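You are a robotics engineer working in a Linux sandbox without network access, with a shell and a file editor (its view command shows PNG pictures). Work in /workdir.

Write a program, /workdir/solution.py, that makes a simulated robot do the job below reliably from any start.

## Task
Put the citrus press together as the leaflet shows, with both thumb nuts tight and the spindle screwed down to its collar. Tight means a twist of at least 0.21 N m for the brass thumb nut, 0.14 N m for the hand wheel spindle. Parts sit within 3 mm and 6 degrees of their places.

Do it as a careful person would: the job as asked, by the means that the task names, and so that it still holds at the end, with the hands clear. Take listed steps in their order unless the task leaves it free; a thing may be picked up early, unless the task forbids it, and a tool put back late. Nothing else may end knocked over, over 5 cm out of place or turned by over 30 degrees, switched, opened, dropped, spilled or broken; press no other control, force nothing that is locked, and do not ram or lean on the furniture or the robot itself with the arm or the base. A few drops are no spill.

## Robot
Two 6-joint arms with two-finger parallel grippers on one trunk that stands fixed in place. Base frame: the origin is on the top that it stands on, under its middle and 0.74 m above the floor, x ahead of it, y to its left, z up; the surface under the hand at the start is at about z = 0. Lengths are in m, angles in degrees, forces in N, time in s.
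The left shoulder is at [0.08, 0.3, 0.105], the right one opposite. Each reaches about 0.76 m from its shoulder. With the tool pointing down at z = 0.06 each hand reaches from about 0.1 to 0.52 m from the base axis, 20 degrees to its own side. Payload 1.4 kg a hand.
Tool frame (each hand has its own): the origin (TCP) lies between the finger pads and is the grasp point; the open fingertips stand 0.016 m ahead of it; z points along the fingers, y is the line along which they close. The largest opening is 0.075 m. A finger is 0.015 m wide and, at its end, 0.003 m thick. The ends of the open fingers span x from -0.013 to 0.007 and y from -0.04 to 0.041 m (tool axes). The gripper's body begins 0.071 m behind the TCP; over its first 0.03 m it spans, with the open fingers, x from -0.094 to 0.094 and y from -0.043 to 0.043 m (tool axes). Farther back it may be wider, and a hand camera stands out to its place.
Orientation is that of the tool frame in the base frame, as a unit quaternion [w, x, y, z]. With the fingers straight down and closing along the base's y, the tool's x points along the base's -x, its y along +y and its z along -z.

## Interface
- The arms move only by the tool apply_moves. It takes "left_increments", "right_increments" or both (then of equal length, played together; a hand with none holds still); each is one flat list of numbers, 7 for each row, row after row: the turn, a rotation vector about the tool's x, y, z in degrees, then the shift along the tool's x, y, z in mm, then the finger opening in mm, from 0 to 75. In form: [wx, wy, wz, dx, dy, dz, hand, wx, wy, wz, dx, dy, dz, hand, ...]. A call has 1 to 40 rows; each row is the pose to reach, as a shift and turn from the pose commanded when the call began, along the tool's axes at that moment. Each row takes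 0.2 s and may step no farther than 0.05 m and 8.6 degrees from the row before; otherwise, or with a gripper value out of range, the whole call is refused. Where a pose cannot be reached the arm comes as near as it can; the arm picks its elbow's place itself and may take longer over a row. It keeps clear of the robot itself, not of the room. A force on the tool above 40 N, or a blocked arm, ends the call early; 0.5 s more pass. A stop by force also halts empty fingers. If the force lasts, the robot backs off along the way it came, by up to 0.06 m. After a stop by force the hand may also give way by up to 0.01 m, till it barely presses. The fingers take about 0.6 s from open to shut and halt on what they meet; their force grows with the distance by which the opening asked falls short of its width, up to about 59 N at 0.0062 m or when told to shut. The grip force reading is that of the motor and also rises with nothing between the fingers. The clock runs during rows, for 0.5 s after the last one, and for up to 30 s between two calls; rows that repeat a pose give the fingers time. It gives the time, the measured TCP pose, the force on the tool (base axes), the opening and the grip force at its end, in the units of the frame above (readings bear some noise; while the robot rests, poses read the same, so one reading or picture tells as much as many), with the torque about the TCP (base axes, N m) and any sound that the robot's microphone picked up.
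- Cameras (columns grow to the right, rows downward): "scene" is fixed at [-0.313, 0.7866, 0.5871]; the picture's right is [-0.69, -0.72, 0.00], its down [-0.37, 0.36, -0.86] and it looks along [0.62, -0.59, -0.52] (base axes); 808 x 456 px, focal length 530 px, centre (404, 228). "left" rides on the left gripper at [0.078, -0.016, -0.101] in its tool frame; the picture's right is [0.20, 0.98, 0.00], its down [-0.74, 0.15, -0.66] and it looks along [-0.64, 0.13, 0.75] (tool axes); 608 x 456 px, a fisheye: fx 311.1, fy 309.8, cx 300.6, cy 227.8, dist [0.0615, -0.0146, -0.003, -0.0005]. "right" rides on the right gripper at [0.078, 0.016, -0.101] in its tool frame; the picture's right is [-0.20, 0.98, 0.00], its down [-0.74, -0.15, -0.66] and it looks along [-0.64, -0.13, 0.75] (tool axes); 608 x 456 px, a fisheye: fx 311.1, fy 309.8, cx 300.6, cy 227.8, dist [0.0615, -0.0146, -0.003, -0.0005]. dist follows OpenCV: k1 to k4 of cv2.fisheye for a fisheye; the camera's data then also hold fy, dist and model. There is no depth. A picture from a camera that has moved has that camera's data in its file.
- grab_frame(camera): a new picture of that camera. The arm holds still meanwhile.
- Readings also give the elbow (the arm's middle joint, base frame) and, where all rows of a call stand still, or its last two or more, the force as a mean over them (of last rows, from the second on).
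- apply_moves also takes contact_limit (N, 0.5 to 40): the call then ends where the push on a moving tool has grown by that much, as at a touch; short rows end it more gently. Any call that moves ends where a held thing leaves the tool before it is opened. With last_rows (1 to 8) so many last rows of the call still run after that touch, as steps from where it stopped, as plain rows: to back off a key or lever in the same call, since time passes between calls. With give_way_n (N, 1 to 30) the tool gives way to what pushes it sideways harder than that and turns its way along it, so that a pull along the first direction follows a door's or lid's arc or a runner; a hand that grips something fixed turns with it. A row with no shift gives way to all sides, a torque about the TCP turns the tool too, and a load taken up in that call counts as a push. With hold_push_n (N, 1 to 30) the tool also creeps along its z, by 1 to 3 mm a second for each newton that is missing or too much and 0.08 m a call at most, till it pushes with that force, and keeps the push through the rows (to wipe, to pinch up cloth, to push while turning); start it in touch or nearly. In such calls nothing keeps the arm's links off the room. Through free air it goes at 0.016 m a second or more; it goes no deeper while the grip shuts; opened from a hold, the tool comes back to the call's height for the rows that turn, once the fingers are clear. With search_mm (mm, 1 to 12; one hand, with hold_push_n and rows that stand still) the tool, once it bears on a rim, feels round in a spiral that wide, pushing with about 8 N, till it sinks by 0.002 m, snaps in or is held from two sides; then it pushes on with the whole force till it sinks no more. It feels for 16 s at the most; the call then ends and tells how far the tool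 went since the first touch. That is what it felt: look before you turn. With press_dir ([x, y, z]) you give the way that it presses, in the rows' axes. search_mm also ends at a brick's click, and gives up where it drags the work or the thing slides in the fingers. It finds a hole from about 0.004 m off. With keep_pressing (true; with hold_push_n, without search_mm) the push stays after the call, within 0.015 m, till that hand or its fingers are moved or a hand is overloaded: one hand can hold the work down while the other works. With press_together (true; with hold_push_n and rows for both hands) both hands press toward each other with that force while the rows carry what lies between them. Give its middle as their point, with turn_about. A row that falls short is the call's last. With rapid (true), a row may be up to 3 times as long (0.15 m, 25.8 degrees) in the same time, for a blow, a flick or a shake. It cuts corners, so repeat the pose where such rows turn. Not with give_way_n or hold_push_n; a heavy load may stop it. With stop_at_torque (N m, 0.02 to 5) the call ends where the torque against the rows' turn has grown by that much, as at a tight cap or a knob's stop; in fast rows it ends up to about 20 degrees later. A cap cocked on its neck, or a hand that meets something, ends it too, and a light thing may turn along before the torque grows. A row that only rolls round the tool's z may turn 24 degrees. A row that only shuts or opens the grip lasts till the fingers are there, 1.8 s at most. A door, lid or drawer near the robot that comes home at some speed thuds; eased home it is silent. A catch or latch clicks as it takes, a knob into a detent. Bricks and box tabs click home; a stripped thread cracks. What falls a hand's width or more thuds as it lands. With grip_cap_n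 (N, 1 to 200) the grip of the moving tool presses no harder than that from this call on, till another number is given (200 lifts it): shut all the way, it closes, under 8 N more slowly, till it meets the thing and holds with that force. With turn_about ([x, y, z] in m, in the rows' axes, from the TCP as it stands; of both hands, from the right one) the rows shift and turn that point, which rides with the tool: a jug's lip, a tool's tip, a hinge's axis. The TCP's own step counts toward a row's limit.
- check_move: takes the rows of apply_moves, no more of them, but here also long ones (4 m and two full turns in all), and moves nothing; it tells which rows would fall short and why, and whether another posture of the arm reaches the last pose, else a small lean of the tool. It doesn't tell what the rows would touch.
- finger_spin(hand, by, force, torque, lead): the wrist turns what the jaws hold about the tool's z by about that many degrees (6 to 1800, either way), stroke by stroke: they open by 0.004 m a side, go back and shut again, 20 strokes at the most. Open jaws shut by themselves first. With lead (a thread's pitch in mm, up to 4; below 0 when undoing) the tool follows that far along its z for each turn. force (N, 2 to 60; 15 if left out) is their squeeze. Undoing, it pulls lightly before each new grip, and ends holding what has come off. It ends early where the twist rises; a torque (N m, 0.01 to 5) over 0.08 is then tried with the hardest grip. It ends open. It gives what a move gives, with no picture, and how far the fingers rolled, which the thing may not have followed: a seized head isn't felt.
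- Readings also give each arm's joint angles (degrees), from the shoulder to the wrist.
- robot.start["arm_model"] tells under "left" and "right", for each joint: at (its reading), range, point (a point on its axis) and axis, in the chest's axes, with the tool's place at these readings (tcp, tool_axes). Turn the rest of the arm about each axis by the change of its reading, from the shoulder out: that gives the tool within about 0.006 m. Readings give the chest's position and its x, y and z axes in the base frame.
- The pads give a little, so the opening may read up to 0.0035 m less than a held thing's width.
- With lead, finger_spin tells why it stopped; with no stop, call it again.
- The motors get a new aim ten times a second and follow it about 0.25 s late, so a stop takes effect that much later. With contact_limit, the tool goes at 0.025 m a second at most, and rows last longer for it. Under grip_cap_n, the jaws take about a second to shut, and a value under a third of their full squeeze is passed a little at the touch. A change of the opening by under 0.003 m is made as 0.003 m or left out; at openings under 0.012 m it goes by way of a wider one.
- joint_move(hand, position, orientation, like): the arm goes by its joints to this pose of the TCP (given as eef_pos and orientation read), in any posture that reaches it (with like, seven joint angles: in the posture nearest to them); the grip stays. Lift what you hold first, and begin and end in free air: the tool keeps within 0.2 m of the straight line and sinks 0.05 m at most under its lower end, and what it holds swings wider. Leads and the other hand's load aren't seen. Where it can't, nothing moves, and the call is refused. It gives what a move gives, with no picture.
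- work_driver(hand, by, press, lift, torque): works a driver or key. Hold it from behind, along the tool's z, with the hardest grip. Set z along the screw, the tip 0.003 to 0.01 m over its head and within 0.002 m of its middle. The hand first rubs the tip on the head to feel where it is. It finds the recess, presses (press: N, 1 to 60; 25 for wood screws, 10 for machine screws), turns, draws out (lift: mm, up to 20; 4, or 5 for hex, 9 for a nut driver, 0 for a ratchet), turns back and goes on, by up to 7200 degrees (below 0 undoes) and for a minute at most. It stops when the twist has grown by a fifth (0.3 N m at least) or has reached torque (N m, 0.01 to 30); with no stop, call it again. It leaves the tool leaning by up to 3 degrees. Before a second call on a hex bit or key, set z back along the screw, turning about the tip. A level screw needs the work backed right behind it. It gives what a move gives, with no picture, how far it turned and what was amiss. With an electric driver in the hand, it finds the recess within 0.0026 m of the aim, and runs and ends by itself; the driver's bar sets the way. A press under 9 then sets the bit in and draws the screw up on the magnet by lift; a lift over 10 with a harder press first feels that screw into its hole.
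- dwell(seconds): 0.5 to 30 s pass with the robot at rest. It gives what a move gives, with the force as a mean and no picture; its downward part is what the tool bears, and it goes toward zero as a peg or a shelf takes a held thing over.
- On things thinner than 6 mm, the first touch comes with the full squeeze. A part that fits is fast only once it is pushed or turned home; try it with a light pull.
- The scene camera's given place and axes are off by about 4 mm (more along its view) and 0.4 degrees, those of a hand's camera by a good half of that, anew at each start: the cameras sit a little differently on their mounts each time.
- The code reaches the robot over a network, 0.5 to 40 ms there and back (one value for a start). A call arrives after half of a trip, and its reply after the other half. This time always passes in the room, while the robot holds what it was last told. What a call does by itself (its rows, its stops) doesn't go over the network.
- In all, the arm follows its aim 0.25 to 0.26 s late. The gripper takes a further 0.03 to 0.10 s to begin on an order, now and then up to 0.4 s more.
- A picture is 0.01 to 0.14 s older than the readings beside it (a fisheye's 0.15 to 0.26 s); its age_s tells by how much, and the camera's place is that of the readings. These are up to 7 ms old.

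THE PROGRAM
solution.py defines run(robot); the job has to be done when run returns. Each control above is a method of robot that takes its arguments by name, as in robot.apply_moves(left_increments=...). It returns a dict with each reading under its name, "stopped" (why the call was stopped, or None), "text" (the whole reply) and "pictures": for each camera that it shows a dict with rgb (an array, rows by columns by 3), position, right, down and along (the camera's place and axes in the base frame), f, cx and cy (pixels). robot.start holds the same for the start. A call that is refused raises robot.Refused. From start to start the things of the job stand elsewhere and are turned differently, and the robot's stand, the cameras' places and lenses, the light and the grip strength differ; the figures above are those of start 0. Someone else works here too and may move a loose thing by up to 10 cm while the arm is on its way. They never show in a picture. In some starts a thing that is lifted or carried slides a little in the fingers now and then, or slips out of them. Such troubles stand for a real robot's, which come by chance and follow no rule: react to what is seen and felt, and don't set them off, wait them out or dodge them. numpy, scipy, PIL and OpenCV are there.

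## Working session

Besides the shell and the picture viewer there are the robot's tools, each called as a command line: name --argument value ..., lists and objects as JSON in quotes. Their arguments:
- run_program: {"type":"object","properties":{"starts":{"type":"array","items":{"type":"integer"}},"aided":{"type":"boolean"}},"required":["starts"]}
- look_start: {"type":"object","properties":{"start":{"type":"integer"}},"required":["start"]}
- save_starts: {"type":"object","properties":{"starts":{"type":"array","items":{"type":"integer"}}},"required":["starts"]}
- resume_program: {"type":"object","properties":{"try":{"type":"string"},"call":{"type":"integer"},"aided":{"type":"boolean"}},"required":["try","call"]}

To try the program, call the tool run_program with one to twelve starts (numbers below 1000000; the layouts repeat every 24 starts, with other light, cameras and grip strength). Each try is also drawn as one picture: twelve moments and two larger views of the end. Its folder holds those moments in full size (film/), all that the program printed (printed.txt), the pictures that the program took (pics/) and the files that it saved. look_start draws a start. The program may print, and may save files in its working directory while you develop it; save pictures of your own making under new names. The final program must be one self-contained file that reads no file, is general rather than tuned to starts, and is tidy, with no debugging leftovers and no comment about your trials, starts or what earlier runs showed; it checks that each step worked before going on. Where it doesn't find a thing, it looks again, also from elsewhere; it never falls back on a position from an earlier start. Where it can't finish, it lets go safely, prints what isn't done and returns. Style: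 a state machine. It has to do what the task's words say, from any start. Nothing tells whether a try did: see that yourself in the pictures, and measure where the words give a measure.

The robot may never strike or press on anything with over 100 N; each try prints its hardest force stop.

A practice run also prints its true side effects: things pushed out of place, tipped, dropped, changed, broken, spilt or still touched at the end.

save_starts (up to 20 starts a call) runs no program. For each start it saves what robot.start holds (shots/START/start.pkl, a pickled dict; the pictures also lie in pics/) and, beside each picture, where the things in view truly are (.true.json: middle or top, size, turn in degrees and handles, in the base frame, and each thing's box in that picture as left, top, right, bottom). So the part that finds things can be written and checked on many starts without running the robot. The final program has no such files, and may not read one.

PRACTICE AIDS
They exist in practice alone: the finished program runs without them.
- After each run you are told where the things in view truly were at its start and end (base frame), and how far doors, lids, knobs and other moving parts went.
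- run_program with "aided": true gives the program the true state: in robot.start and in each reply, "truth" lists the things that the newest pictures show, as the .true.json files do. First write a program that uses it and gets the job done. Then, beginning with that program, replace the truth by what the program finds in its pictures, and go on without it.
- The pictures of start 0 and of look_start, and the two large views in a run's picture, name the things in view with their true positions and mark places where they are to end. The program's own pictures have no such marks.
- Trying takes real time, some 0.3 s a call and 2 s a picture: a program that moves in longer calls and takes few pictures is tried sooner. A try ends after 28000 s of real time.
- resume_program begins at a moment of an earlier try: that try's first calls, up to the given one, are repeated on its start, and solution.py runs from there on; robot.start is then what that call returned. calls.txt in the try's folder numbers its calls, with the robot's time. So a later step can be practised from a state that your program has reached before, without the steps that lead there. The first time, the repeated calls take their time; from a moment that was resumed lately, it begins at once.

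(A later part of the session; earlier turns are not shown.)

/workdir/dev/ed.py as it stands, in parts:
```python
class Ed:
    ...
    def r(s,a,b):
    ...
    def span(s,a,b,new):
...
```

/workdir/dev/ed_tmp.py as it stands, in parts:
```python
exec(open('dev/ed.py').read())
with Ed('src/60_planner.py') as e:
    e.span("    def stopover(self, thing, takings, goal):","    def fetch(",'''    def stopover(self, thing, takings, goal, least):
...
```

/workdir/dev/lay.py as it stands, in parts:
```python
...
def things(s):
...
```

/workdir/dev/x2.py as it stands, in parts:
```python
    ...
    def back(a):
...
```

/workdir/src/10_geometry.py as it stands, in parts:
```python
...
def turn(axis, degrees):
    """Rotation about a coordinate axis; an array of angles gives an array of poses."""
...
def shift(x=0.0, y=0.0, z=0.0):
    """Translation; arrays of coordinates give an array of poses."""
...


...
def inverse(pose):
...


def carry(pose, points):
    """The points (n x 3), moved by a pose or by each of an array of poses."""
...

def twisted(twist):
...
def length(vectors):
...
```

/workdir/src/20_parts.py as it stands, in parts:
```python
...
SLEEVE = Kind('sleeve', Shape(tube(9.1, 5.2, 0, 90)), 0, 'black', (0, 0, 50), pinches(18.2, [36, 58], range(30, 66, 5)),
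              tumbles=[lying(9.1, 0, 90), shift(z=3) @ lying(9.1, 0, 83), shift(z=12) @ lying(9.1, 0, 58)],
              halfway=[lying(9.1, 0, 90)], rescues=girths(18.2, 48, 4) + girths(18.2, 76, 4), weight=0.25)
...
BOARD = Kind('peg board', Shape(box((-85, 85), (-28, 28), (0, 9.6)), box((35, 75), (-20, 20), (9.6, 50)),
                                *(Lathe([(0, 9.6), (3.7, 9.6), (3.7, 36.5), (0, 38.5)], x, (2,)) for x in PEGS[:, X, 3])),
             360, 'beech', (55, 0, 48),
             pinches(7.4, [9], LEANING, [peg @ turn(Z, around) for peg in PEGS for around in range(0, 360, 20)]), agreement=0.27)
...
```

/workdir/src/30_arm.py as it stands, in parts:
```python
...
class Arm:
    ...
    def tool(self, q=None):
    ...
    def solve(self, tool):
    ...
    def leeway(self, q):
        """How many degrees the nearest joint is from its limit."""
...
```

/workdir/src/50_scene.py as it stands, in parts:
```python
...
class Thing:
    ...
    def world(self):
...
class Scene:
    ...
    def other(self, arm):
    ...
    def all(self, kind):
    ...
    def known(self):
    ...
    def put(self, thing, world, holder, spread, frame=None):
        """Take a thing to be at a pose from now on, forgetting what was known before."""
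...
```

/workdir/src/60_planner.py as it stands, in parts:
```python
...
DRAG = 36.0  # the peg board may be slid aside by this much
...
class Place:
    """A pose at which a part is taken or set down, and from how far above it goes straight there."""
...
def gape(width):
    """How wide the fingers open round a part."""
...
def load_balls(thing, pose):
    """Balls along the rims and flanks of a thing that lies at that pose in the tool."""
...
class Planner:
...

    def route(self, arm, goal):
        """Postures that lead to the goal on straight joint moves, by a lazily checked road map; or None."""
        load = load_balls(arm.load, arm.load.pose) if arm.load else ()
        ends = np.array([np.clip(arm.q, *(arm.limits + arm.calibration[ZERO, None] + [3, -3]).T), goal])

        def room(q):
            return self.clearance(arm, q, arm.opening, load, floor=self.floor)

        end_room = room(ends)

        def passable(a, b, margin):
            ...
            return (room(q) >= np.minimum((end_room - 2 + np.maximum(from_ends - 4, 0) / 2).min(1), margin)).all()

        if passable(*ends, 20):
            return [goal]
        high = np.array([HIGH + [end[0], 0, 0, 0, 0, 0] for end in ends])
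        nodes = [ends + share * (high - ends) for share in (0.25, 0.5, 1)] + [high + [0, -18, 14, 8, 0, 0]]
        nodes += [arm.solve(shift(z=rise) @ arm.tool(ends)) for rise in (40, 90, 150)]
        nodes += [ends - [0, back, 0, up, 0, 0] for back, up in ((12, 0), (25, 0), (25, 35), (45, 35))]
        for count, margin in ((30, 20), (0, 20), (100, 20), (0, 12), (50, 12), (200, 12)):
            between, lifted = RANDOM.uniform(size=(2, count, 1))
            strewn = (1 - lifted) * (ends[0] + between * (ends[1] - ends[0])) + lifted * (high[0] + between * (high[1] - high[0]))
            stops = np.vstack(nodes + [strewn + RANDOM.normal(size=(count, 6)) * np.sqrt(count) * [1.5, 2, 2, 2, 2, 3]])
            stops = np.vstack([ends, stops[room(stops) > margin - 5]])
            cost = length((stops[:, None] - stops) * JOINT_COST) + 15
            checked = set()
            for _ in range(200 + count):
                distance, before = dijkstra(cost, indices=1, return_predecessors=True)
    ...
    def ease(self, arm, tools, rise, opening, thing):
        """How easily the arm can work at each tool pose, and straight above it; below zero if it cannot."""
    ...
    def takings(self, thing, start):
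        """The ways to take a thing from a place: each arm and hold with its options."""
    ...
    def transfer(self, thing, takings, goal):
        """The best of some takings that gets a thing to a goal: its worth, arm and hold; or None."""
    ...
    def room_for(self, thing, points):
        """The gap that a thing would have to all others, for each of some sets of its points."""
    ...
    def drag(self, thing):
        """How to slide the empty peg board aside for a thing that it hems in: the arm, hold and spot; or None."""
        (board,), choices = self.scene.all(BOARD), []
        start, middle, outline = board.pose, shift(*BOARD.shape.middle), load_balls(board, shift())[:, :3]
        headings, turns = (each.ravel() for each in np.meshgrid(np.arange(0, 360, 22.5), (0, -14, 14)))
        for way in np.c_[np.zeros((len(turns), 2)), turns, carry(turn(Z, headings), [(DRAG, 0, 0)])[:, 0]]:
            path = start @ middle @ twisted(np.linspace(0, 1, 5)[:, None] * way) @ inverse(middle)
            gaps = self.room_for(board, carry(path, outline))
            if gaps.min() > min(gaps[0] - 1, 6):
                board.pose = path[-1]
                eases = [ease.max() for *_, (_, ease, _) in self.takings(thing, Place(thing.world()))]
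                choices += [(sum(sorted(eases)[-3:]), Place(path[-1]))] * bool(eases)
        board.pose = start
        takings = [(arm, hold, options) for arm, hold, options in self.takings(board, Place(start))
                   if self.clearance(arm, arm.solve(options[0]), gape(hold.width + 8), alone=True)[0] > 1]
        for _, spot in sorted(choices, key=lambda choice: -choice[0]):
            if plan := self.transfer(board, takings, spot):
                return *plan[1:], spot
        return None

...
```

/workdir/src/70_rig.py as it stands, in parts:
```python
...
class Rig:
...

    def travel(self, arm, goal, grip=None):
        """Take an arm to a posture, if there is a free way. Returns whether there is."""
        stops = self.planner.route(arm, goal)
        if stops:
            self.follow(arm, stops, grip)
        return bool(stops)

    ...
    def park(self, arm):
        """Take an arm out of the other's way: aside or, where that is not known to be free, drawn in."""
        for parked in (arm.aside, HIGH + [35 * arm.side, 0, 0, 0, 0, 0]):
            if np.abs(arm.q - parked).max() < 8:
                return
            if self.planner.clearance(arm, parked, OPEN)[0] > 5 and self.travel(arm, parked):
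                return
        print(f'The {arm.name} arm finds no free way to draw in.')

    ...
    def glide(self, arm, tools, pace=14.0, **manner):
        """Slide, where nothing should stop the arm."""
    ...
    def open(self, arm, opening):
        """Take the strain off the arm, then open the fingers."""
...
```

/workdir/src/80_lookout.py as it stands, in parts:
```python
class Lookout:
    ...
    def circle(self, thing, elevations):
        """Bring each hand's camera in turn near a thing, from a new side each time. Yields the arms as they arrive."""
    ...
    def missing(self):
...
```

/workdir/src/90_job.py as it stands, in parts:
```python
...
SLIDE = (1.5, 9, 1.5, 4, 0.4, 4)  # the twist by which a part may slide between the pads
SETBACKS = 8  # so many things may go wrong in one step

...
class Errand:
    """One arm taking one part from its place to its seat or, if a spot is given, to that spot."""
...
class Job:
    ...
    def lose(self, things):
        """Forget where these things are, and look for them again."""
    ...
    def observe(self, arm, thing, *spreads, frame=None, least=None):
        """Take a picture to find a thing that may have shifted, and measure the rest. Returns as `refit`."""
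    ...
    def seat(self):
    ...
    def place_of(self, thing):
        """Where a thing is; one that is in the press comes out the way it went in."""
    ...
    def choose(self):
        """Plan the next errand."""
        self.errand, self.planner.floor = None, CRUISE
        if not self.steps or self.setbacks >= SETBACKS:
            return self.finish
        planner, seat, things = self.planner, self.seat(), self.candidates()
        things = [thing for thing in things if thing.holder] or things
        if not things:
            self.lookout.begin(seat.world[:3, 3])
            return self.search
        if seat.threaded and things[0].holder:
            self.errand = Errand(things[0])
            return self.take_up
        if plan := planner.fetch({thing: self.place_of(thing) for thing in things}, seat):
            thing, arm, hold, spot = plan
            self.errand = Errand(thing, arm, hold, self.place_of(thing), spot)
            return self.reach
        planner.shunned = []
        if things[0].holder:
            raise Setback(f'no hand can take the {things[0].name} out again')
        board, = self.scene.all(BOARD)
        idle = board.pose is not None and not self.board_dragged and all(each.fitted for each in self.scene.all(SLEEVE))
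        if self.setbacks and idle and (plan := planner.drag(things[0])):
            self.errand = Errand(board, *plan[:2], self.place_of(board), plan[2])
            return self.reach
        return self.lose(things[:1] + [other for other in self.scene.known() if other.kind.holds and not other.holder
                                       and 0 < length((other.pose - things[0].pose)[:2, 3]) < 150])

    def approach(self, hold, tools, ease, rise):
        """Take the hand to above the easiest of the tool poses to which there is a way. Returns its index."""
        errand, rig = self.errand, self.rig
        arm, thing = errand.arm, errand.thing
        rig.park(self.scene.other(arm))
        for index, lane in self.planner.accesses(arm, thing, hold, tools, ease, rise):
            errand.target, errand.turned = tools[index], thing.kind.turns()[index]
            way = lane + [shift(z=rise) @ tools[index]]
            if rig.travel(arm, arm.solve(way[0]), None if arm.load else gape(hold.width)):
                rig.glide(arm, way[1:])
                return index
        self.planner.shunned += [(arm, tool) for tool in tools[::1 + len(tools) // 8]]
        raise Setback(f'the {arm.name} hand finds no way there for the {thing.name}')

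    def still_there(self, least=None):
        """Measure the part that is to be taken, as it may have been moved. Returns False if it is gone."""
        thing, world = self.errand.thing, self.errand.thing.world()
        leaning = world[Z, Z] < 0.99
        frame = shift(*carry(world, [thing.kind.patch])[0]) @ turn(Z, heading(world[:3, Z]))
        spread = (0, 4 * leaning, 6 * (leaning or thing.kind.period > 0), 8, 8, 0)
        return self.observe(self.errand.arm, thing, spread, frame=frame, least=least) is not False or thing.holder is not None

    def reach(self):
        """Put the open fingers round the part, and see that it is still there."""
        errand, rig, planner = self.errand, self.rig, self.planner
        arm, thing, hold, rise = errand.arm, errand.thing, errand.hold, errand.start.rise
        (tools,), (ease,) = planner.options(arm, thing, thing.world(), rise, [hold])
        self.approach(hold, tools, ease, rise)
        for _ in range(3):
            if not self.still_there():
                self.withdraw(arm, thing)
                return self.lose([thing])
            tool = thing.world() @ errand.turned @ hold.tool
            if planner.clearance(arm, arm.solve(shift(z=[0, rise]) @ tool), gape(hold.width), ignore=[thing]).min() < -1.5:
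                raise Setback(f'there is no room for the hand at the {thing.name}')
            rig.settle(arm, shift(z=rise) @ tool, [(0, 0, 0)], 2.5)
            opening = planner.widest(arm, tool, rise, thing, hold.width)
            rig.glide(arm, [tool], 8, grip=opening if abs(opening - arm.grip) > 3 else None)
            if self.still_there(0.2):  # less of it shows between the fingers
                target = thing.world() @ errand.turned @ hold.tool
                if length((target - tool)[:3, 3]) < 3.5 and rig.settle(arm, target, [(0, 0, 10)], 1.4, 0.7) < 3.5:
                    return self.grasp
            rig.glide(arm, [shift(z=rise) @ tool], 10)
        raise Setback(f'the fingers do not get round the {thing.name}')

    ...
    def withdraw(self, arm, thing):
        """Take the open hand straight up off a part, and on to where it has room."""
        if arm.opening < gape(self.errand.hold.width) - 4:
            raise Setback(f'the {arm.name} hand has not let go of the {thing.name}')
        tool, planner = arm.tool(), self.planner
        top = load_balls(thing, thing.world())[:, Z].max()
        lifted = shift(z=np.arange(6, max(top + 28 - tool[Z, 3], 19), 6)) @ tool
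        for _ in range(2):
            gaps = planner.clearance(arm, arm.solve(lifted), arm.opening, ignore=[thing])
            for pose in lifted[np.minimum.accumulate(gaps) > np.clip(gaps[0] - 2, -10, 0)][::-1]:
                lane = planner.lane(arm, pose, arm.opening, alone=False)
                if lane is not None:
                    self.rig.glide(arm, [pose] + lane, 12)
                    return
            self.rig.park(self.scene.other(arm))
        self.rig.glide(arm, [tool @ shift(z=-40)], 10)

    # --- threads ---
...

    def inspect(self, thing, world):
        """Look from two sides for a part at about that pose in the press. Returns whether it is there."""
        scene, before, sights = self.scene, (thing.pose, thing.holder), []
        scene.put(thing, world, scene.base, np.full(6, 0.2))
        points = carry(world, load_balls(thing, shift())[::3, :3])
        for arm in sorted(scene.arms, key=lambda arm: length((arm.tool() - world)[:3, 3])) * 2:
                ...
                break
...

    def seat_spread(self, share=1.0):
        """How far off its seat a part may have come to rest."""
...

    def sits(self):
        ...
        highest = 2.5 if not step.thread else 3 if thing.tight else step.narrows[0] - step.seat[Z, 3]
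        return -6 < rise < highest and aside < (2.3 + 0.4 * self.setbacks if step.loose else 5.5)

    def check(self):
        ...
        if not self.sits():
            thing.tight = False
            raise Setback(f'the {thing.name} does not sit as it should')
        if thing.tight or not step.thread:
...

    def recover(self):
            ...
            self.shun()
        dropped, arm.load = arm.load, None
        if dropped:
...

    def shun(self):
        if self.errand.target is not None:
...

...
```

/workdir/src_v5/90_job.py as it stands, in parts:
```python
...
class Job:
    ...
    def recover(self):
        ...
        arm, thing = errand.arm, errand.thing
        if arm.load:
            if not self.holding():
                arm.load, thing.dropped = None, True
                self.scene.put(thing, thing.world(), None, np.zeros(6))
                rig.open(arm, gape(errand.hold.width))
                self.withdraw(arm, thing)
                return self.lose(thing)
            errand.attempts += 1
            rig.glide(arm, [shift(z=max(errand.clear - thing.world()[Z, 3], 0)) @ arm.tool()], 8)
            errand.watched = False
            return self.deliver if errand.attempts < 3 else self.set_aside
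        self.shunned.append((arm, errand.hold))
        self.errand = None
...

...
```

```bash
cd /workdir; cat src/50_scene.py
```

```text
# ---------------------------------------------------------------------------------------------
# The scene: where everything is, and how well that is known
# ---------------------------------------------------------------------------------------------
@dataclass(eq=False)
class Thing:
    """A part. Its pose is relative to its holder: the table (None), an arm's tool or another thing."""
    kind: Kind
    slot: slice
    pose: np.ndarray = None
    holder: object = None
    fitted: bool = False  # it has its place in the press
    tight: bool = False  # it has been tightened on its thread
    astray: bool = False  # it may lie any way up, or be hard to get at
    misfits: int = 0  # how often it was found not to sit on its seat
    agreement: float = 0.0  # how well its outline met the picture when it was last found

    @property
    def name(self):
        return self.kind.name

    @property
    def rests(self):
        return [*self.kind.rests, *self.kind.tumbles * self.astray]

    @property
    def holds(self):
        return [*self.kind.holds, *self.kind.rescues * self.astray]

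    def lies(self, middle):
        """Each way in which it may lie with its middle about there: the pose and its spread."""
        for rest in self.rests:
            leaning = abs(rest[Z, Z]) < 0.99
            for pose in turn(Z, np.arange(0, 360 if leaning else 1, 30)) @ rest:
                offset = middle - carry(pose, [self.kind.shape.middle])[0]
                yield shift(*offset[:2]) @ pose, [2, 2, 12, 8, 8, 1] if leaning else [0.02, 0.02, 0.02, 8, 8, 0.1]

    def world(self):
        if self.holder is None:
            return self.pose
        return (self.holder.tool() if isinstance(self.holder, Arm) else self.holder.world()) @ self.pose


@dataclass
class Sighting:
    """What one picture says on the twist of a thing against the camera."""
    twist: np.ndarray
    information: np.ndarray
    pull: np.ndarray
    agreement: float
    count: int


FEW_POINTS = 14
SILL = 90.0  # a sill or the like may stand out of the wall by nearly this much


class Scene:
    def __init__(self, start):
        size = len(CALIBRATION)
        self.arms = [Arm('left', start, 0), Arm('right', start, size)]
        kinds = (BASE, LEAFLET, BOARD, YOKE, SIEVE, CONE, NUT, NUT, SLEEVE, SLEEVE, SPINDLE, CRADLE, FUNNEL, CUP, DOME)
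        self.things = [Thing(kind, slice(2 * size + 6 * i, 2 * size + 6 * i + 6)) for i, kind in enumerate(kinds)]
        self.base = self.things[0]
        self.covariance = np.diag(np.r_[CALIBRATION_SPREAD, CALIBRATION_SPREAD, np.zeros(6 * len(kinds))] ** 2)
        self.last_read = {arm: arm.read for arm in self.arms}
        chest = 1000 * np.array(start['chest position'])
        foot = Shape(Lathe([(0, 0), (58, 0), (58, 8), (48, 8), (48, 150), (0, 150)]), box((-37, 37), (-101, 101), (0, 12)))
        mast = Shape(Lathe([(0, 0), (56, 0), (56, 110), (0, 110)]),
                     Block([(x + lean, y, z) for x in (-35, 35) for y in (-35, 35) for lean, z in ((0, 100), (-160, 700))]))
        self.fixtures = [(foot, arm.foot) for arm in self.arms] + [(mast, shift(*chest[:2]))]
        # Until the wall is found, it may stand anywhere beyond the room that the arms take up at the start.
        normals = turn(Z, np.arange(0, 360, 15))[:, :3, X]
        taken = [(normals @ centres[0].T + radii).max(1) for centres, radii in (arm.balls(arm.q, OPEN) for arm in self.arms)]
        taken += [normals @ arm.foot[:3, 3] + 255 for arm in self.arms]
        self.walls, self.wall_found = np.c_[normals, np.max(taken, 0) + SILL], False

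    def other(self, arm):
        return self.arms[arm is self.arms[0]]

    def all(self, kind):
        return [thing for thing in self.things if thing.kind is kind]

    def known(self):
        return [thing for thing in self.things if thing.pose is not None]

    def tall_things(self):
        return [thing for thing in self.known() if thing.kind is LEAFLET]

    # --- the filter ---

    def arm_slopes(self, arm, read, lag, camera=False):
        """How the tool or the camera moves (as a twist in the base frame) with the filter's state."""
        links = link_poses(arm.root, read + arm.joint_error(read, lag))
        slopes = np.zeros((6, len(self.covariance)))
        slopes[:, arm.slot] = np.hstack([joint_twists(links) * term for term in arm.error_terms(read, lag)]
                                        + [adjoint(arm.root @ shift(z=-105)), adjoint(links[-1] @ arm.mount) * camera])
        return slopes

    def slopes(self, thing):
        """The same for a thing, or for whatever may hold one."""
        if thing is None:
            return np.zeros((6, len(self.covariance)))
        if isinstance(thing, Arm):
            return self.arm_slopes(thing, thing.read, thing.aim - thing.read)
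        slopes = self.slopes(thing.holder)
        slopes[:, thing.slot] = adjoint(thing.world())
        return slopes

    def moved(self, arm, read):
        """The passing errors of an arm's joints are forgotten as the joints move."""
        change = np.abs(read - self.last_read[arm])
        self.last_read[arm] = read
        kept = np.exp(-change / 12 - 0.15 * np.tanh(change / 0.3))
        cells = np.arange(arm.slot.start, arm.slot.stop)[PASSING]
        arm.calibration[PASSING] *= kept
        self.covariance[cells] *= kept[:, None]
        self.covariance[:, cells] *= kept
        self.covariance[cells, cells] += (1 - kept ** 2) * CALIBRATION_SPREAD[PASSING] ** 2

    def put(self, thing, world, holder, spread, frame=None):
        """Take a thing to be at a pose from now on, forgetting what was known before."""
        thing.holder, thing.pose = holder, shift()
        thing.pose = inverse(thing.world()) @ world
        self.covariance[thing.slot] = self.covariance[:, thing.slot] = 0
        self.loosen(thing, spread, frame)

    def loosen(self, thing, spread, frame=None):
        """Allow for a twist of that spread, in the given frame or else upright at the thing's middle."""
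        world = thing.world()
        if frame is None:
            frame = shift(*carry(world, [thing.kind.shape.middle * [1, 1, 0.3]])[0])
        root = adjoint(inverse(world) @ frame) * spread
        self.covariance[thing.slot, thing.slot] += root @ root.T

    def doubt(self, thing, point, against):
        """Covariance (3 x 3, base frame) of a point of a thing against another thing or a tool."""
        lever = adjoint(shift(*-carry(thing.world(), [point])[0]))[3:]
        slopes = lever @ (self.slopes(thing) - self.slopes(against))
        return slopes @ self.covariance @ slopes.T

    def relative_slopes(self, view, thing):
        return adjoint(inverse(thing.world())) @ (self.slopes(thing) - self.arm_slopes(view.arm, view.read, view.lag, True))

    def absorb(self, slopes, information, pull):
        """The Kalman update for a measurement in information form."""
        shared = self.covariance @ slopes.T
        gain = shared @ np.linalg.inv(np.eye(len(pull)) + information @ slopes @ shared)
        change = gain @ pull
        self.covariance -= gain @ information @ shared.T
        self.covariance = (self.covariance + self.covariance.T) / 2
        for arm in self.arms:
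            arm.calibration += change[arm.slot]
        for thing in self.known():
            thing.pose = thing.pose @ twisted(change[thing.slot])

    # --- fitting outlines ---

    def hidden(self, view, points, things):
        eye, hidden = view.camera()[:3, 3], view.screened(points)
        for shape, pose in self.fixtures + [(thing.kind.shape, thing.world()) for thing in things]:
            hidden |= shape.hides(carry(inverse(pose), [eye])[0], carry(inverse(pose), points))
        return hidden

    def visible_edges(self, view, thing, world):
        """The edge points (in its own axes) that a thing at that pose would show in the view."""
        shape, relative = thing.kind.shape, inverse(view.camera()) @ world
        middle = carry(relative, [shape.middle])[0]
        if angle_between(middle, np.eye(3)[Z]) > 60 + np.degrees(shape.size / length(middle)) or length(middle) > 800:
            return np.zeros((2, 0, 3))
        eye = inverse(relative)[:3, 3]
        points, directions = shape.edges(eye, np.clip(length(middle) / 75, max(1.5, shape.size / 45), 12))
        shown = view.lens.covers(view.lens.pixels(carry(relative, points))) & (length(np.cross(unit(points - eye), directions)) > 0.25)
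        shown[shown] = ~shape.hides(eye, points[shown])
        others = [other for other in self.known() if other is not thing]
        shown[shown] = ~self.hidden(view, carry(world, points[shown]), others)
        return points[shown], directions[shown]

    def sight(self, view, thing):
        """Fit a thing's outline to a picture, within what is known of its pose. None if too little shows."""
        world = thing.world()
        relative = inverse(view.camera()) @ world
        points, directions = self.visible_edges(view, thing, world)
        if len(points) < FEW_POINTS:
            return None
        slopes = self.relative_slopes(view, thing)
        prior = slopes @ self.covariance @ slopes.T + 1e-6 * np.eye(6)
        outline, twist = Outline(view, relative, points, directions), np.zeros(6)
        doubt = outline.doubt(prior)
        if doubt > 1.5:
            twist = outline.search(prior)
        for spreads in ((2.5, 2, 1.5), (1.5, 1.2, 1), (1, 0.8, 0.7, 0.7))[0 if doubt > 8 else 1 if doubt > 1.5 else 2:]:
            if twist.any():
                points, directions = self.visible_edges(view, thing, world @ twisted(twist))
                if len(points) < FEW_POINTS:
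                    return None
                outline = Outline(view, relative @ twisted(twist), points, directions)
            outline.find_edges(round(2 * spreads[0]) + 2)
            start = twist
            for spread in spreads:
                information, pull = outline.match(twist - start, spread)
                pull = pull + information @ start
                twist = np.linalg.solve(information + np.linalg.inv(prior), pull)
        # The edges of one picture err together: by a shift, by their scale and by a slight turn.
        eye, middle = inverse(relative)[:3, 3], points.mean(0)
        pixel = length(middle - eye) / view.lens.focal[0]
        share = pixel / np.sqrt((length(points - middle) ** 2).mean())
        facing = Rotation.align_vectors([middle - eye], [[0, 0, 1]])[0].as_matrix()
        common = adjoint(pose_of(facing, middle)) * [15 * share, 15 * share, 6 * share, 0.15 * pixel, 0.15 * pixel,
                                                     0.25 * share * length(middle - eye)]
        weaken = np.linalg.inv(np.eye(6) + information @ common @ common.T)
        return Sighting(twist, weaken @ information, weaken @ pull, outline.agreement.mean(), len(points))

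    def measure(self, view, things=None):
        """Update the scene from a picture. Returns the sighting of each thing that should show in it."""
        self.moved(view.arm, view.read)
        sightings = {}
        for thing in self.known() if things is None else things:
            sighting = self.sight(view, thing)
            if sighting:
                sightings[thing] = sighting
                if sighting.agreement > thing.kind.agreement and thing.kind is not LEAFLET:
                    self.absorb(self.relative_slopes(view, thing), sighting.information, sighting.pull)
        self.moved(view.arm, view.arm.read)
        return sightings

    def refit(self, view, thing, spreads, frame=None, least=None):
        """Measure a thing that may have shifted by a little, or else by up to about one of the growing spreads.

        Returns whether it was found, or None if too little of it shows.
        """
        before, fits, least = self.state(), [], least or thing.kind.agreement
        first, *wider = np.asarray(spreads, float)
        for spread, penalty in [(0.1 * first, 0), (0.4 * first, 0.015), (first, 0.035)] + [(each, 0.07) for each in wider]:
            self.loosen(thing, spread, frame)
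            sighting = self.measure(view, [thing]).get(thing)
            if sighting:
                fits.append((sighting.agreement - penalty, sighting.agreement, self.state()))
            self.restore(before)
            if not sighting or sighting.agreement > max(0.5, thing.agreement - 0.04):
                break
        if not fits:
            return None
        merit, agreement, state = max(fits, key=lambda fit: fit[0])
        if merit < least:
            return False
        self.restore(state)
        thing.agreement = agreement
        return True

    # --- finding things ---

    def state(self):
        return (self.covariance.copy(), dict(self.last_read), [arm.calibration.copy() for arm in self.arms],
                [(thing.pose, thing.holder) for thing in self.things])

    def restore(self, state):
        covariance, last_read, calibrations, poses = state
        self.covariance, self.last_read = covariance.copy(), dict(last_read)
        for arm, calibration in zip(self.arms, calibrations):
            arm.calibration = calibration.copy()
        for thing, (pose, holder) in zip(self.things, poses):
            thing.pose, thing.holder = pose, holder

    def best_views(self, views, thing, count):
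        """The views that show the most of a thing from the nearest."""
        world, worth = thing.world(), []
        for view in views:
            points, _ = self.visible_edges(view, thing, world)
            worth.append(len(points) / length(view.camera()[:3, 3] - world[:3, 3]) * (len(points) >= FEW_POINTS))
        return [views[i] for i in np.argsort(worth)[::-1][:count] if worth[i]]

    def try_out(self, thing, guesses, views, holder=None):
        """Fit a thing to several views from each guess (merit, pose, spread). Keep the best, if it is good."""
        before, best, best_score = self.state(), None, thing.kind.agreement
        for merit, pose, spread in guesses:
            self.put(thing, pose, holder, spread)
            chosen = self.best_views(views, thing, 4)
            scores = [sighting.agreement for view in chosen[:2] for sighting in self.measure(view, [thing]).values()]
            if max(scores, default=0) > 0.7 * best_score:
                scores = [sighting.agreement for view in chosen[::-1] for sighting in self.measure(view, [thing]).values()]
            score = np.sum(scores) / (len(scores) + 0.3) + 0.5 * (merit - 0.2)
            if score > best_score:
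                best, best_score = self.state(), score
            self.restore(before)
        if best:
            self.restore(best)
            thing.agreement = best_score
        return best is not None

    def free(self, xy, ignore=()):
        """Whether the middle of a further thing could be at these places on the table."""
        points = np.c_[xy, np.full(len(xy), 10)]
        taken = (points @ self.walls[:, :3].T > self.walls[:, 3] - 25).any(1) & self.wall_found
        taken |= np.min([length(points - arm.foot[:3, 3]) for arm in self.arms], 0) > 800
        for shape, pose in self.fixtures + [(thing.kind.shape, thing.world()) for thing in self.known() if thing not in ignore]:
            inside = carry(inverse(pose), points)
            taken |= ((inside > shape.low - [10, 10, 0]) & (inside < shape.high + 10)).all(1) & (shape.gap(inside) < 35)
        return ~taken

    def detect(self, thing, overhead):
        """Look for a thing on the table where nothing else is. Returns whether it was found."""
        thing.pose, thing.holder, guesses = None, None, []
        for rest in thing.rests:
            spread = [0.02, 0.02, 3 if thing.kind.period else 0.02, 3, 3, 0.1] if rest[Z, Z] > 0.99 else [0.7, 0.7, 4, 3, 3, 0.4]
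            guesses += [(merit, pose, spread) for merit, pose in overhead.candidates(thing.kind, rest, self.free)]
        guesses.sort(key=lambda guess: -guess[0])
        guesses = [guess for guess in guesses[:4] if guess[0] > 0.6 * guesses[0][0]]
        return self.try_out(thing, guesses, overhead.views)

    def detect_base(self, views):
        """Find the base in a single picture, as the arms' pictures do not agree before it has calibrated them."""
        guesses = [(*guess, view) for view in views
                   for guess in Overhead(self, [view]).candidates(BASE, shift(), self.free, 1)]
        before = self.state()
        for _, pose, view in sorted(guesses, key=lambda guess: -guess[0])[:3]:
            self.put(self.base, pose, None, [0.02, 0.02, 20, 100, 100, 0.1])
            ray = unit(carry(inverse(pose), [view.camera()[:3, 3]])[0])
            information = np.diag([0, 0, 1, 1, 1, 1]) / 25 - np.outer(np.r_[0, 0, 0, ray], np.r_[0, 0, 0, ray]) / 25
            self.absorb(self.relative_slopes(view, self.base), information, np.zeros(6))
            sighting = self.measure(view).get(self.base)
            if sighting and sighting.agreement > BASE.agreement + 0.1:
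                self.calibrate([other for other in views if other is not view])
                return True
            self.restore(before)
        return False

    def wall_behind(self, leaflet, overhead):
        """The plane of the wall: it stands behind the leaflet, and along the table's edges."""
        wall = overhead.straightest(leaflet.pose) @ shift(y=LEAFLET.shape.high[Y] + 10)
        return np.array([[*wall[:3, Y], wall[:3, Y] @ wall[:3, 3]]])

    def detect_wall(self, views):
        """Look for the leaflet and the wall. They count as found once further pictures show them where they were."""
        leaflet, = self.all(LEAFLET)
        before, leaflet.pose = leaflet.pose, None
        overhead = Overhead(self, views)
        if self.detect(leaflet, overhead):
            wall = self.wall_behind(leaflet, overhead)
            if min(wall[0, 3] - wall[0, :3] @ pose[:3, 3] for pose in [self.base.pose] + [arm.foot for arm in self.arms]) < 100:
                leaflet.pose = None
            elif before is not None and (np.abs(twist_of(inverse(before) @ leaflet.pose)) < [1, 1, 10, 40, 40, 5]).all():
                self.walls, self.wall_found = wall, True
        return self.wall_found

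    def calibrate(self, views):
        """Measure the base in the views, in each turn taking the one that leaves the least room for a mistake."""
        edges = {view: self.visible_edges(view, self.base, self.base.world()) for view in views}
        views = [view for view in views if len(edges[view][0]) > 5 * FEW_POINTS]

        def risk(view):
            slopes = self.relative_slopes(view, self.base)
            outline = Outline(view, inverse(view.camera()) @ self.base.world(), *edges[view])
            return (outline.doubt(slopes @ self.covariance @ slopes.T) + 2) / len(outline.pixels)

        while views:
            view = min(views, key=risk)
            views.remove(view)
            self.measure(view, [self.base])
```

```bash
cd /workdir; sed -n 283,306p src/90_job.py; cat dev/hooks.py dev/t_drop.py build.sh dev/ed.py; diff <(cat src_v11/90_job.py) src/90_job.py | head -50
```

```text
        """Have the free hand's camera look at some points, across the line of sight of the working one's."""
        errand, planner, seat = self.errand, self.planner, self.seat()
        arm, watcher = errand.arm, self.scene.other(errand.arm)
        above, swung = self.tool_for(seat.rise), seat.world @ turn(Z, -np.linspace(0, errand.span, 4)) @ inverse(seat.world)
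        tools = [self.tool_for(0), self.tool_for(seat.rise / 2), shift(z=25) @ above, *(swung[1:] @ above)[:3 * seat.threaded]]
        arm.ahead = [q for q in arm.solve(np.array(tools)) if arm.leeway(q) > 0]
        sight, q = np.mean(points, 0) - (arm.tool() @ arm.mount)[:3, 3], None
        for distances in ((130, 230), (230, 400)):
            if q is None:
                q = planner.viewpoint(watcher, points, distances, [sight], (5, 55), [errand.thing, self.scene.base])
        arm.ahead = []
        return q is not None and self.rig.travel(watcher, q, OPEN)

    def line_up(self):
        """Bring the part right over its way in, as seen by both hands' cameras."""
        errand, rig, scene = self.errand, self.rig, self.scene
        arm, thing, rise, play = errand.arm, errand.thing, self.seat().rise, self.steps[0].play
        if play < 2.5 and not errand.watched:
            errand.watched = self.watch(np.vstack([carry(thing.world(), self.key_points()) + [0, 0, z] for z in (-12, 0, 12)]))
        tolerance = max(0.7, 0.35 * play)
        for rounds in range(3):
            self.see_load()
            if errand.watched:
                self.observe(scene.other(arm), thing, (0.5, 3, 0.5, 2, 0.3, 2), frame=arm.tool() @ shift(z=9))


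# ===== DEV HOOKS =====
import pickle, io, time, os, sys, zlib, traceback
np.set_printoptions(precision=2, linewidth=200, suppress=True)
_G = globals()
def _named():
    out = {}
    for k, v in _G.items():
        if isinstance(v, (Kind, Shape)) or (isinstance(v, type) and v.__module__ == Kind.__module__): out[id(v)] = k
    return out
class _P(pickle.Pickler):
    def __init__(s, f): super().__init__(f); s.named = _named()
    def persistent_id(s, o):
        if isinstance(o, _Robot): return 'robot'
        if isinstance(o, type): return None
        return s.named.get(id(o))
    def reducer_override(s, o):
        if isinstance(o, type) and id(o) in s.named: return eval, (s.named[id(o)], _Glob())
        return NotImplemented
class _Glob: pass
def _dumps(o):
    f = io.BytesIO(); named = _named()
    class P(pickle.Pickler):
        def persistent_id(s, x):
            if isinstance(x, _Robot): return 'robot'
            return named.get(id(x))
        def reducer_override(s, x):
            if not isinstance(x, type) and id(type(x)) in named and hasattr(x, '__dict__') and not isinstance(x, BaseException):
                d = dict(x.__dict__)
                if isinstance(x, View): d['rgb'] = cv2.imencode('.png', x.rgb)[1] if _KEEP_RGB[0] else None
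                if isinstance(x, Scene): d.pop('fixtures')
                return object.__new__, (type(x),), d
            return NotImplemented
    P(f, 4).dump(o)
    return f.getvalue()
_KEEP_RGB = [True]
def _loads(b, robot=None):
    class U(pickle.Unpickler):
        def persistent_load(s, k): return robot if k == 'robot' else _G[k]
    return U(io.BytesIO(b)).load()
class _Robot:
    def __init__(s, r, calls=0): s.r = r; s.start = r.start; s.Refused = r.Refused; s.calls = calls; s.last = r.start; s.truth = r.start.get('truth'); s.t = r.start.get('time_s', 0)
    def __getattr__(s, n):
        def f(**k):
            if s.t > CAP[0]: raise _Stop('time')
            s.calls += 1
            rep = getattr(s.r, n)(**k)
            if n != 'grab_frame': s.last = rep
            if rep.get('truth'): s.truth = rep['truth']
            s.t = rep.get('time_s', s.t)
            _log(('call', s.calls, n, k, {a: b for a, b in rep.items() if a not in ('pictures', 'text', 'truth')}, rep['text'] if rep.get('stopped') or 'sound' in str(list(rep)) else None))
            return rep
        return f
def _log(e):
    with open('log.pkl', 'ab') as f: pickle.dump(e, f)
def dbg(*a):
    with open('dbg.txt', 'a') as f: print(f'[{_R[0].calls} {_R[0].t:.0f}s]' if _R[0] else '', *a, file=f)
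_R = [None]
_look = Rig.look
def _look_logged(self, arm):
    v = _look(self, arm); v.call = self.robot.calls
    _KEEP_RGB[0] = True
    _log(('view', self.robot.calls, zlib.compress(_dumps((self.scene, v)), 1), self.robot.truth))
    return v
Rig.look = _look_logged
def _truth_errors(job):
    T = _R[0].truth or []
    names = {'press base': BASE, 'steel juice cup': CUP, 'yellow pulp sieve': SIEVE, 'funnel cradle': CRADLE, 'press funnel': FUNNEL, 'orange reamer cone': CONE, 'press dome': DOME, 'green yoke': YOKE, 'long black sleeve': SLEEVE, 'hand wheel spindle': SPINDLE, 'brass thumb nut': NUT, 'beech peg board': BOARD, 'leaflet': LEAFLET}
    e = job.errand
    if not e or e.thing.pose is None: return ''
    c = [np.array(t['centre']) * 1000 - carry(e.thing.world(), [e.thing.kind.shape.middle])[0] for t in T if names.get(t['name']) is e.thing.kind]
    b = [np.array(t['centre']) * 1000 - carry(job.scene.base.world(), [BASE.shape.middle])[0] for t in T if t['name'] == 'press base']
    if b: job._off = b[0]
    return (min(c, key=length) - getattr(job, '_off', 0)).round(1) if c else ''
class _Stop(Exception): pass
def _wrap(name):
    method = getattr(Job, name)
    def state(self):
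        _KEEP_RGB[0] = name in ('find_base', 'find_parts', 'search')
        views = self.lookout.views
        if not _KEEP_RGB[0]: self.lookout.views = []
        _log(('state', _R[0].calls, name, zlib.compress(_dumps(self), 1)))
        self.lookout.views = views
        e = self.errand
        dbg(name, *((e.thing.name, e.arm.name, 'tilt %.0f' % angle_between(e.hold.tool[:3, 2], -np.eye(3)[2]), 'w', e.hold.width, 'relay' * (e.spot is not None)) if e and name == 'reach' else ()), 'cpu %.0f' % time.process_time())
        if name in STOP_AT or name == 'choose' and len(self.steps) <= LEFT[0]: raise _Stop(name)
        return method(self)
    state.__name__ = name
    setattr(Job, name, state)
STOP_AT, LEFT, CAP = [], [-1], [2300]
for _n in 'get_up find_base find_parts search choose reach grasp deliver set_down line_up lower release start_thread take_up screw tighten check recover retreat set_aside finish'.split():
    if hasattr(Job, _n): _wrap(_n)
_measure = Scene.measure
def _measure_logged(self, view, things=None):
    o = _measure(self, view, things)
    if sys._getframe(1).f_code.co_name not in ('try_out',):
        dbg('    see', getattr(view, 'call', ''), view.arm.name[0], ' '.join('%s:%.2f' % (t.name[:4], s.agreement) for t, s in o.items()))
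    return o
Scene.measure = _measure_logged
_print = print
def print(*a, **k):
    _print(*a, **k)
    if 'file' not in k: dbg('PRINT', *a)
def tr(name, z=.1):
    return [(np.round(np.array(t['centre']) * 1000).astype(int).tolist(), t['yaw'], t['tilt']) for t in _R[0].truth or [] if name in t['name'] and t['centre'][2] > z]
RESUME = None
def run(robot):
    if RESUME:
        ent = []
        with open(f'/workdir/runs/{RESUME[0]}/log.pkl', 'rb') as f:
            while True:
                try: e = pickle.load(f)
                except EOFError: break
                if e[0] == 'start': start = e[1]
                if e[0] == 'state' and e[1] == RESUME[1]: ent.append(e)
        e = ent[0] if len(RESUME) < 3 else ([x for x in ent if x[2] == RESUME[2]] or ent)[-1]
        robot = _R[0] = _Robot(robot, e[1]); _log(('start', start))
        job = _loads(zlib.decompress(e[3]), robot); job.scene.fixtures = Scene(start).fixtures
        for v in job.lookout.views: v.rgb = cv2.imdecode(v.rgb, 1)
        def same(h, kind): return next((x for x in kind.holds if np.allclose(x.tool, h.tool)), h)
        job.__dict__.setdefault('board_dragged', False); job.planner.__dict__.setdefault('link_margin', 5.)
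        job.steps = STEPS[len(STEPS) - len(job.steps):] if job.steps else []
        state = getattr(job, RESUME[2] if len(RESUME) > 2 else e[2])
    else:
        robot = _R[0] = _Robot(robot); _log(('start', dict(robot.start)))
        job = Job(robot); state = job.get_up
    try: job.run(state)
    except _Stop as stop: _print('DEV STOP', stop)
    finally: job.lookout.views = []; _log(('state', robot.calls, 'end', zlib.compress(_dumps(job), 1))); _print('time', round(robot.t), 'cpu', round(time.process_time()), 'left', [s.kind.name for s in job.steps][:2])
_BASES = {0: [307, 29], 1: [434, 142], 2: [246, 7], 3: [324, -65], 4: [428, 250], 5: [486, 36], 6: [317, 231], 7: [311, 98], 8: [372, 182], 9: [350, 85], 10: [344, -130], 11: [239, 181], 12: [367, 198], 13: [270, 122], 14: [321, 262], 15: [410, 134], 16: [372, 21], 17: [470, 178], 18: [225, 169], 19: [392, -45], 20: [315, 271], 21: [283, 64], 22: [237, 174], 23: [317, 191]}
DROPS = {6: ['nut'], 8: ['cup', 'sleeve'], 9: ['funnel', 'nut'], 10: ['sieve', 'dome', 'spindle'], 12: ['cone', 'sleeve'], 13: ['cradle', 'funnel', 'yoke'],
         15: ['dome', 'nut'], 16: ['sleeve', 'nut'], 19: ['cup', 'cone', 'spindle'], 20: ['funnel', 'sleeve'], 21: ['sieve', 'dome', 'nut']}
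CAP[0] = 2150
_deliver = Job.deliver
_rng = np.random.default_rng(5)
def deliver(self):
    b = ([t['centre'] for t in _R[0].start.get('truth', []) if t['name'] == 'press base'] + [self.scene.base.pose[:3, 3] / 1000])[0]
    lay = min(_BASES, key=lambda s: np.hypot(_BASES[s][0] - 1000 * b[0], _BASES[s][1] - 1000 * b[1]))
    e, todo = self.errand, DROPS.get(lay, [])
    if e.thing.name in todo:
        todo.remove(e.thing.name); arm = e.arm
        a = np.random.default_rng(lay * 7 + len(todo)).uniform(15, 55)
        for tool in [shift(z=10) @ arm.tool() @ turn(Y, s * k * a) for k in (1, .6, 0) for s in (1, -1)]:
            q = arm.solve(tool)
            if arm.leeway(q) > 2 and self.planner.clearance(arm, q, arm.opening, load_balls(e.thing, e.thing.pose))[0] > 10:
                self.rig.slide(arm, [tool], 10); break
        dbg('TEST DROP', e.thing.name, e.thing.world()[:3, 3], 'tilt', angle_between(e.thing.world()[:3, Z], np.eye(3)[Z]))
        self.rig.play(arm, [arm.aim] * 6, e.width + 10); self.rig.play(arm, [arm.aim] * 3, 0)
    return _deliver(self)
Job.deliver = deliver
#!/bin/bash
# ./build.sh            -> final solution.py
# ./build.sh dev [test] -> solution.py with logging hooks (and a test file)
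cd /workdir
if [ "$1" = dev ]; then cat src/*.py dev/hooks.py $2 > solution.py; else cat src/*.py | grep -v '^ *dbg(' > solution.py; fi
python3 -m py_compile solution.py && wc -l solution.py
class Ed:
    def __init__(s,p): s.p='/workdir/'+p;s.s=open(s.p).read()
    def __enter__(s): return s
    def __exit__(s,t,*a):
        if t is None: open(s.p,'w').write(s.s)
    def r(s,a,b):
        assert s.s.count(a)==1,(s.s.count(a),a);s.s=s.s.replace(a,b)
    def span(s,a,b,new):
        assert s.s.count(a)==1,(s.s.count(a),a);i=s.s.index(a);j=s.s.index(b,i+1) if b else len(s.s);s.s=s.s[:i]+new+s.s[j:]
95c95
<             if attempt and missing and missing[0].dropped and self.inspect(missing[0], self.seat().world):
---
>             if attempt and missing and missing[0].astray and self.inspect(missing[0], self.seat().world):
99c99
<                 thing.dropped |= attempt > 1
---
>                 thing.astray |= attempt > 1
557c557
<             thing.dropped, thing.tight = True, False
---
>             thing.astray, thing.tight = True, False
587c587
<         thing.dropped, self.errand = thing.dropped or bool(dropped), None
---
>         thing.astray, self.errand = thing.astray or bool(dropped), None
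```

```bash
cd /workdir; cat > /tmp/e1.py <<'EOF'
exec(open('dev/ed.py').read())
with Ed('src/90_job.py') as e:
    e.r("SETBACKS = 8  #", "SETBACKS = 12  #")
    e.r("""            if attempt and missing and missing[0].astray and self.inspect(missing[0], self.seat().world):
""", """            if attempt and missing and missing[0].astray and self.inspect(missing[0], self.seat().world, 2, 0.42 - 0.02 * attempt):
""")
    e.span("""        planner.shunned = []
        if things[0].holder:""", "    def approach(", '''        planner.shunned, thing, (board,) = [], things[0], self.scene.all(BOARD)
        idle = board.pose is not None and not self.board_dragged and all(each.fitted for each in self.scene.all(SLEEVE))
        if thing.astray and not thing.holder and idle and (plan := planner.drag(thing)):
            self.errand = Errand(board, *plan[:2], self.place_of(board), plan[2])
            return self.reach
        thing.astray = True
        return self.lose([thing] + [other for other in self.scene.known() if other.kind.holds and not other.holder
                                    and 0 < length((other.pose - thing.world())[:3, 3]) < 150])

''')
    e.r("""        spread = (0, 4 * leaning, 6 * (leaning or thing.kind.period > 0), 8, 8, 0)
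""", """        spread = np.array([0, 4 * leaning, 6 * (leaning or thing.kind.period > 0), 8, 8, 0])
        if leaning and thing.kind.tumbles:  # a gleam along its side is easily taken for an edge
            spread = 0.3 * spread
""")
    e.r("""        self.withdraw(arm, thing)
        return self.choose if errand.spot else self.check
""", """        self.withdraw(arm, thing)
        if errand.spot and thing.astray and world[Z, Z] < 0.9:  # it may roll, or tip further
            return self.lose([thing])
        return self.choose if errand.spot else self.check
""")
    e.r("""        self.rig.glide(arm, [tool @ shift(z=-40)], 10)
""", """        back = tool @ shift(z=np.arange(-8, -41, -8))
        self.rig.glide(arm, back[np.minimum.accumulate(arm.leeway(arm.solve(back))) > 0][-1:], 10)
""")
    e.span("    def inspect(self", "    def seat_spread(", '''    def inspect(self, thing, world, needed=1, least=None):
        """Look from several sides for a part at about that pose in the press. Returns whether it shows so often."""
        before, sightings = (thing.pose, thing.holder), 0
        self.scene.put(thing, world, self.scene.base, np.full(6, 0.2))
        for arm in self.lookout.circle(thing, (8, 45)):
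            sightings += bool(self.observe(arm, thing, self.seat_spread(0.2 if sightings else 1), least=least))
            if sightings == 2:
                break
        if sightings < needed:
            thing.pose, thing.holder = before
        return sightings >= needed

''')
    e.r("2.3 + 0.4 * self.setbacks", "2.3 + 0.4 * thing.misfits")
    e.r("""            thing.tight = False
            raise Setback""", """            thing.tight, thing.misfits = False, thing.misfits + 1
            raise Setback""")
    e.span("        dropped, arm.load = arm.load, None", "    def shun(self)", '''        if arm.load:
            self.scene.put(thing, thing.world(), None, np.zeros(6))
            arm.load, thing.astray = None, True
        rig.open(arm, max(arm.opening, gape(errand.hold.width)))
        if self.failed not in ('check', 'recover') and length((arm.tool() - thing.world())[:3, 3]) < thing.kind.shape.size + 60:
            self.withdraw(arm, thing)
        self.errand = None
        if self.setbacks > 2:
            rig.park(arm)
        return self.lose([thing]) if thing.astray and not thing.holder else self.choose

''')
with Ed('src/60_planner.py') as e:
    e.r('''    def route(self, arm, goal):
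        """Postures that lead to the goal on straight joint moves, by a lazily checked road map; or None."""
''', '''    def route(self, arm, goal, squeeze=False):
        """Postures that lead to the goal on straight joint moves, by a lazily checked road map; or None.

        With `squeeze`, a narrow way will do if there is no other.
        """
''')
    e.r("for count, margin in ((30, 20), (0, 20), (100, 20), (0, 12), (50, 12), (200, 12)):",
        "for count, margin in [(30, 20), (0, 20), (100, 20), (0, 12), (50, 12), (200, 12)] + [(100, 4)] * squeeze:")
    e.span("        (board,), choices = self.scene.all(BOARD), []\n        start, middle", "        takings = [(arm, hold, options) for arm, hold, options in self.takings(board", '''        def promise():
            return sum(sorted(ease.max() for *_, (_, ease, _) in self.takings(thing, Place(thing.world())))[-3:])

        (board,), choices, present = self.scene.all(BOARD), [], promise()
        start, middle, outline = board.pose, shift(*BOARD.shape.middle), load_balls(board, shift())[:, :3]
        headings, turns = (each.ravel() for each in np.meshgrid(np.arange(0, 360, 22.5), (0, -14, 14)))
        for way in np.c_[np.zeros((len(turns), 2)), turns, carry(turn(Z, headings), [(DRAG, 0, 0)])[:, 0]]:
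            path = start @ middle @ twisted(np.linspace(0, 1, 5)[:, None] * way) @ inverse(middle)
            gaps = self.room_for(board, carry(path, outline))
            if gaps.min() > min(gaps[0] - 1, 6):
                board.pose = path[-1]
                choices.append((promise(), Place(path[-1])))
        board.pose = start
''')
    e.r("""        for _, spot in sorted(choices, key=lambda choice: -choice[0]):
            if plan := self.transfer(board, takings, spot):""", """        for worth, spot in sorted(choices, key=lambda choice: -choice[0]):
            if worth > present + 5 and (plan := self.transfer(board, takings, spot)):""")
with Ed('src/70_rig.py') as e:
    e.r("def travel(self, arm, goal, grip=None):", "def travel(self, arm, goal, grip=None, squeeze=False):")
    e.r("stops = self.planner.route(arm, goal)", "stops = self.planner.route(arm, goal, squeeze)")
    e.r("self.travel(arm, parked):", "self.travel(arm, parked, squeeze=parked is not arm.aside):")
EOF
python3 /tmp/e1.py; grep -n "aside" src/30_arm.py; cat dev/st.py; cat dev/fake2.py | head -80; ls runs | tail -30
```

```text
124:        self.aside = np.array([110 * self.side, 0, 55, 80, 0, 0], float)  # upright and turned outward
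"""helpers: job snapshot at a state"""
exec(open('/workdir/dev/off.py').read())
def job_at(run,call,name=None):
    out=None
    for e in entries(run):
        if e[0]=='start': st=e[1]
        if e[0]=='state' and e[1]<=call and (name is None or e[2]==name): out=e
    job=_loads(zlib.decompress(out[3]));job.scene.fixtures=Scene(st).fixtures
    job.__dict__.setdefault('board_dragged', False); job.planner.__dict__.setdefault('link_margin', 5.)
    [(t.__dict__.setdefault('astray',t.__dict__.get('dropped',False)),t.__dict__.setdefault('misfits',0)) for t in job.scene.things]
    job.steps=STEPS[len(STEPS)-len(job.steps):]
    print('at',out[1],out[2]);return job
def dbg(*a): print(*a)
def layout(sc):
    for t in sc.known(): w=t.world();print('  %-10s'%t.name,w[:3,3].round(),'yaw %.0f'%heading(w[:3,X] if w[2,2]>.7 else w[:3,Z]),'in' if t.holder else '')
    print('  wall',sc.walls if sc.wall_found else None,'feet',[a.foot[:3,3].round() for a in sc.arms])
"""blind kinematic smoke test of the states after the survey"""
import sys,types,os,numpy as np
sys.path.insert(0,'/workdir/dev');from fake import fake
m=types.ModuleType('sol');sys.modules['sol']=m;exec(compile(open('/workdir/solution.py').read(),'solution.py','exec'),m.__dict__);G=m.__dict__
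off=open('/workdir/dev/off.py').read();exec(off[off.index('NAMES='):off.index('def old_views')]+off[off.index('def seed'):off.index('import zlib')],G)
for s in sys.argv[1:]:
    r=fake(G,int(s));J=[];ap=r.apply_moves
    def apply_moves(**k):
        rep=ap(**k)
        for a in ('left','right'):
            if rep[a+'_opening']==0: rep[a+'_opening']=J[0].errand.hold.width/1000
        if 'stop_at_torque' in k: rep['stopped']='the torque grew'
        else: rep['stopped']=None
        return rep
    r.apply_moves=apply_moves
    m.Scene.measure=lambda *a,**k:{};m.Scene.refit=lambda *a,**k:True
    m.Rig.look=lambda self,arm:None;m.Arm.yielding=lambda s,q:np.zeros(6)
    def get_up(self):
        J.append(self);sc=self.scene
        for arm in sc.arms: self.rig.rise(arm);arm.leads=arm.leads*0
        m.FRICTION=m.FRICTION*0
        m.seed(sc,r.start['truth']);lf=sc.things[1];sp=sc.all(m.SPINDLE)[0]
        if sp.pose is not None: sp.pose=m.shift(*sp.pose[:2,3])@m.turn(2,90)@m.shift(-37)@m.SPINDLE.rests[0]
        a=np.radians(-45 if lf.pose is None or abs(m.heading(lf.pose[:3,1]))>25 else 0);sc.walls=np.array([[np.cos(a),np.sin(a),0,690 if a==0 else 545]]);sc.wall_found=True
        self.planner.floor=m.CRUISE
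        return self.choose
    m.Job.get_up=get_up
    m.run(r)
019_start43
019_start44
019_start45
019_start46
019_start47
019_start59
020_start59
021_start48
021_start49
021_start50
021_start51
021_start53
021_start54
021_start55
021_start62
021_start65
021_start66
021_start83
022_start54
022_start56
022_start57
022_start58
022_start60
022_start61
022_start63
022_start64
022_start67
022_start68
022_start69
022_start76
```

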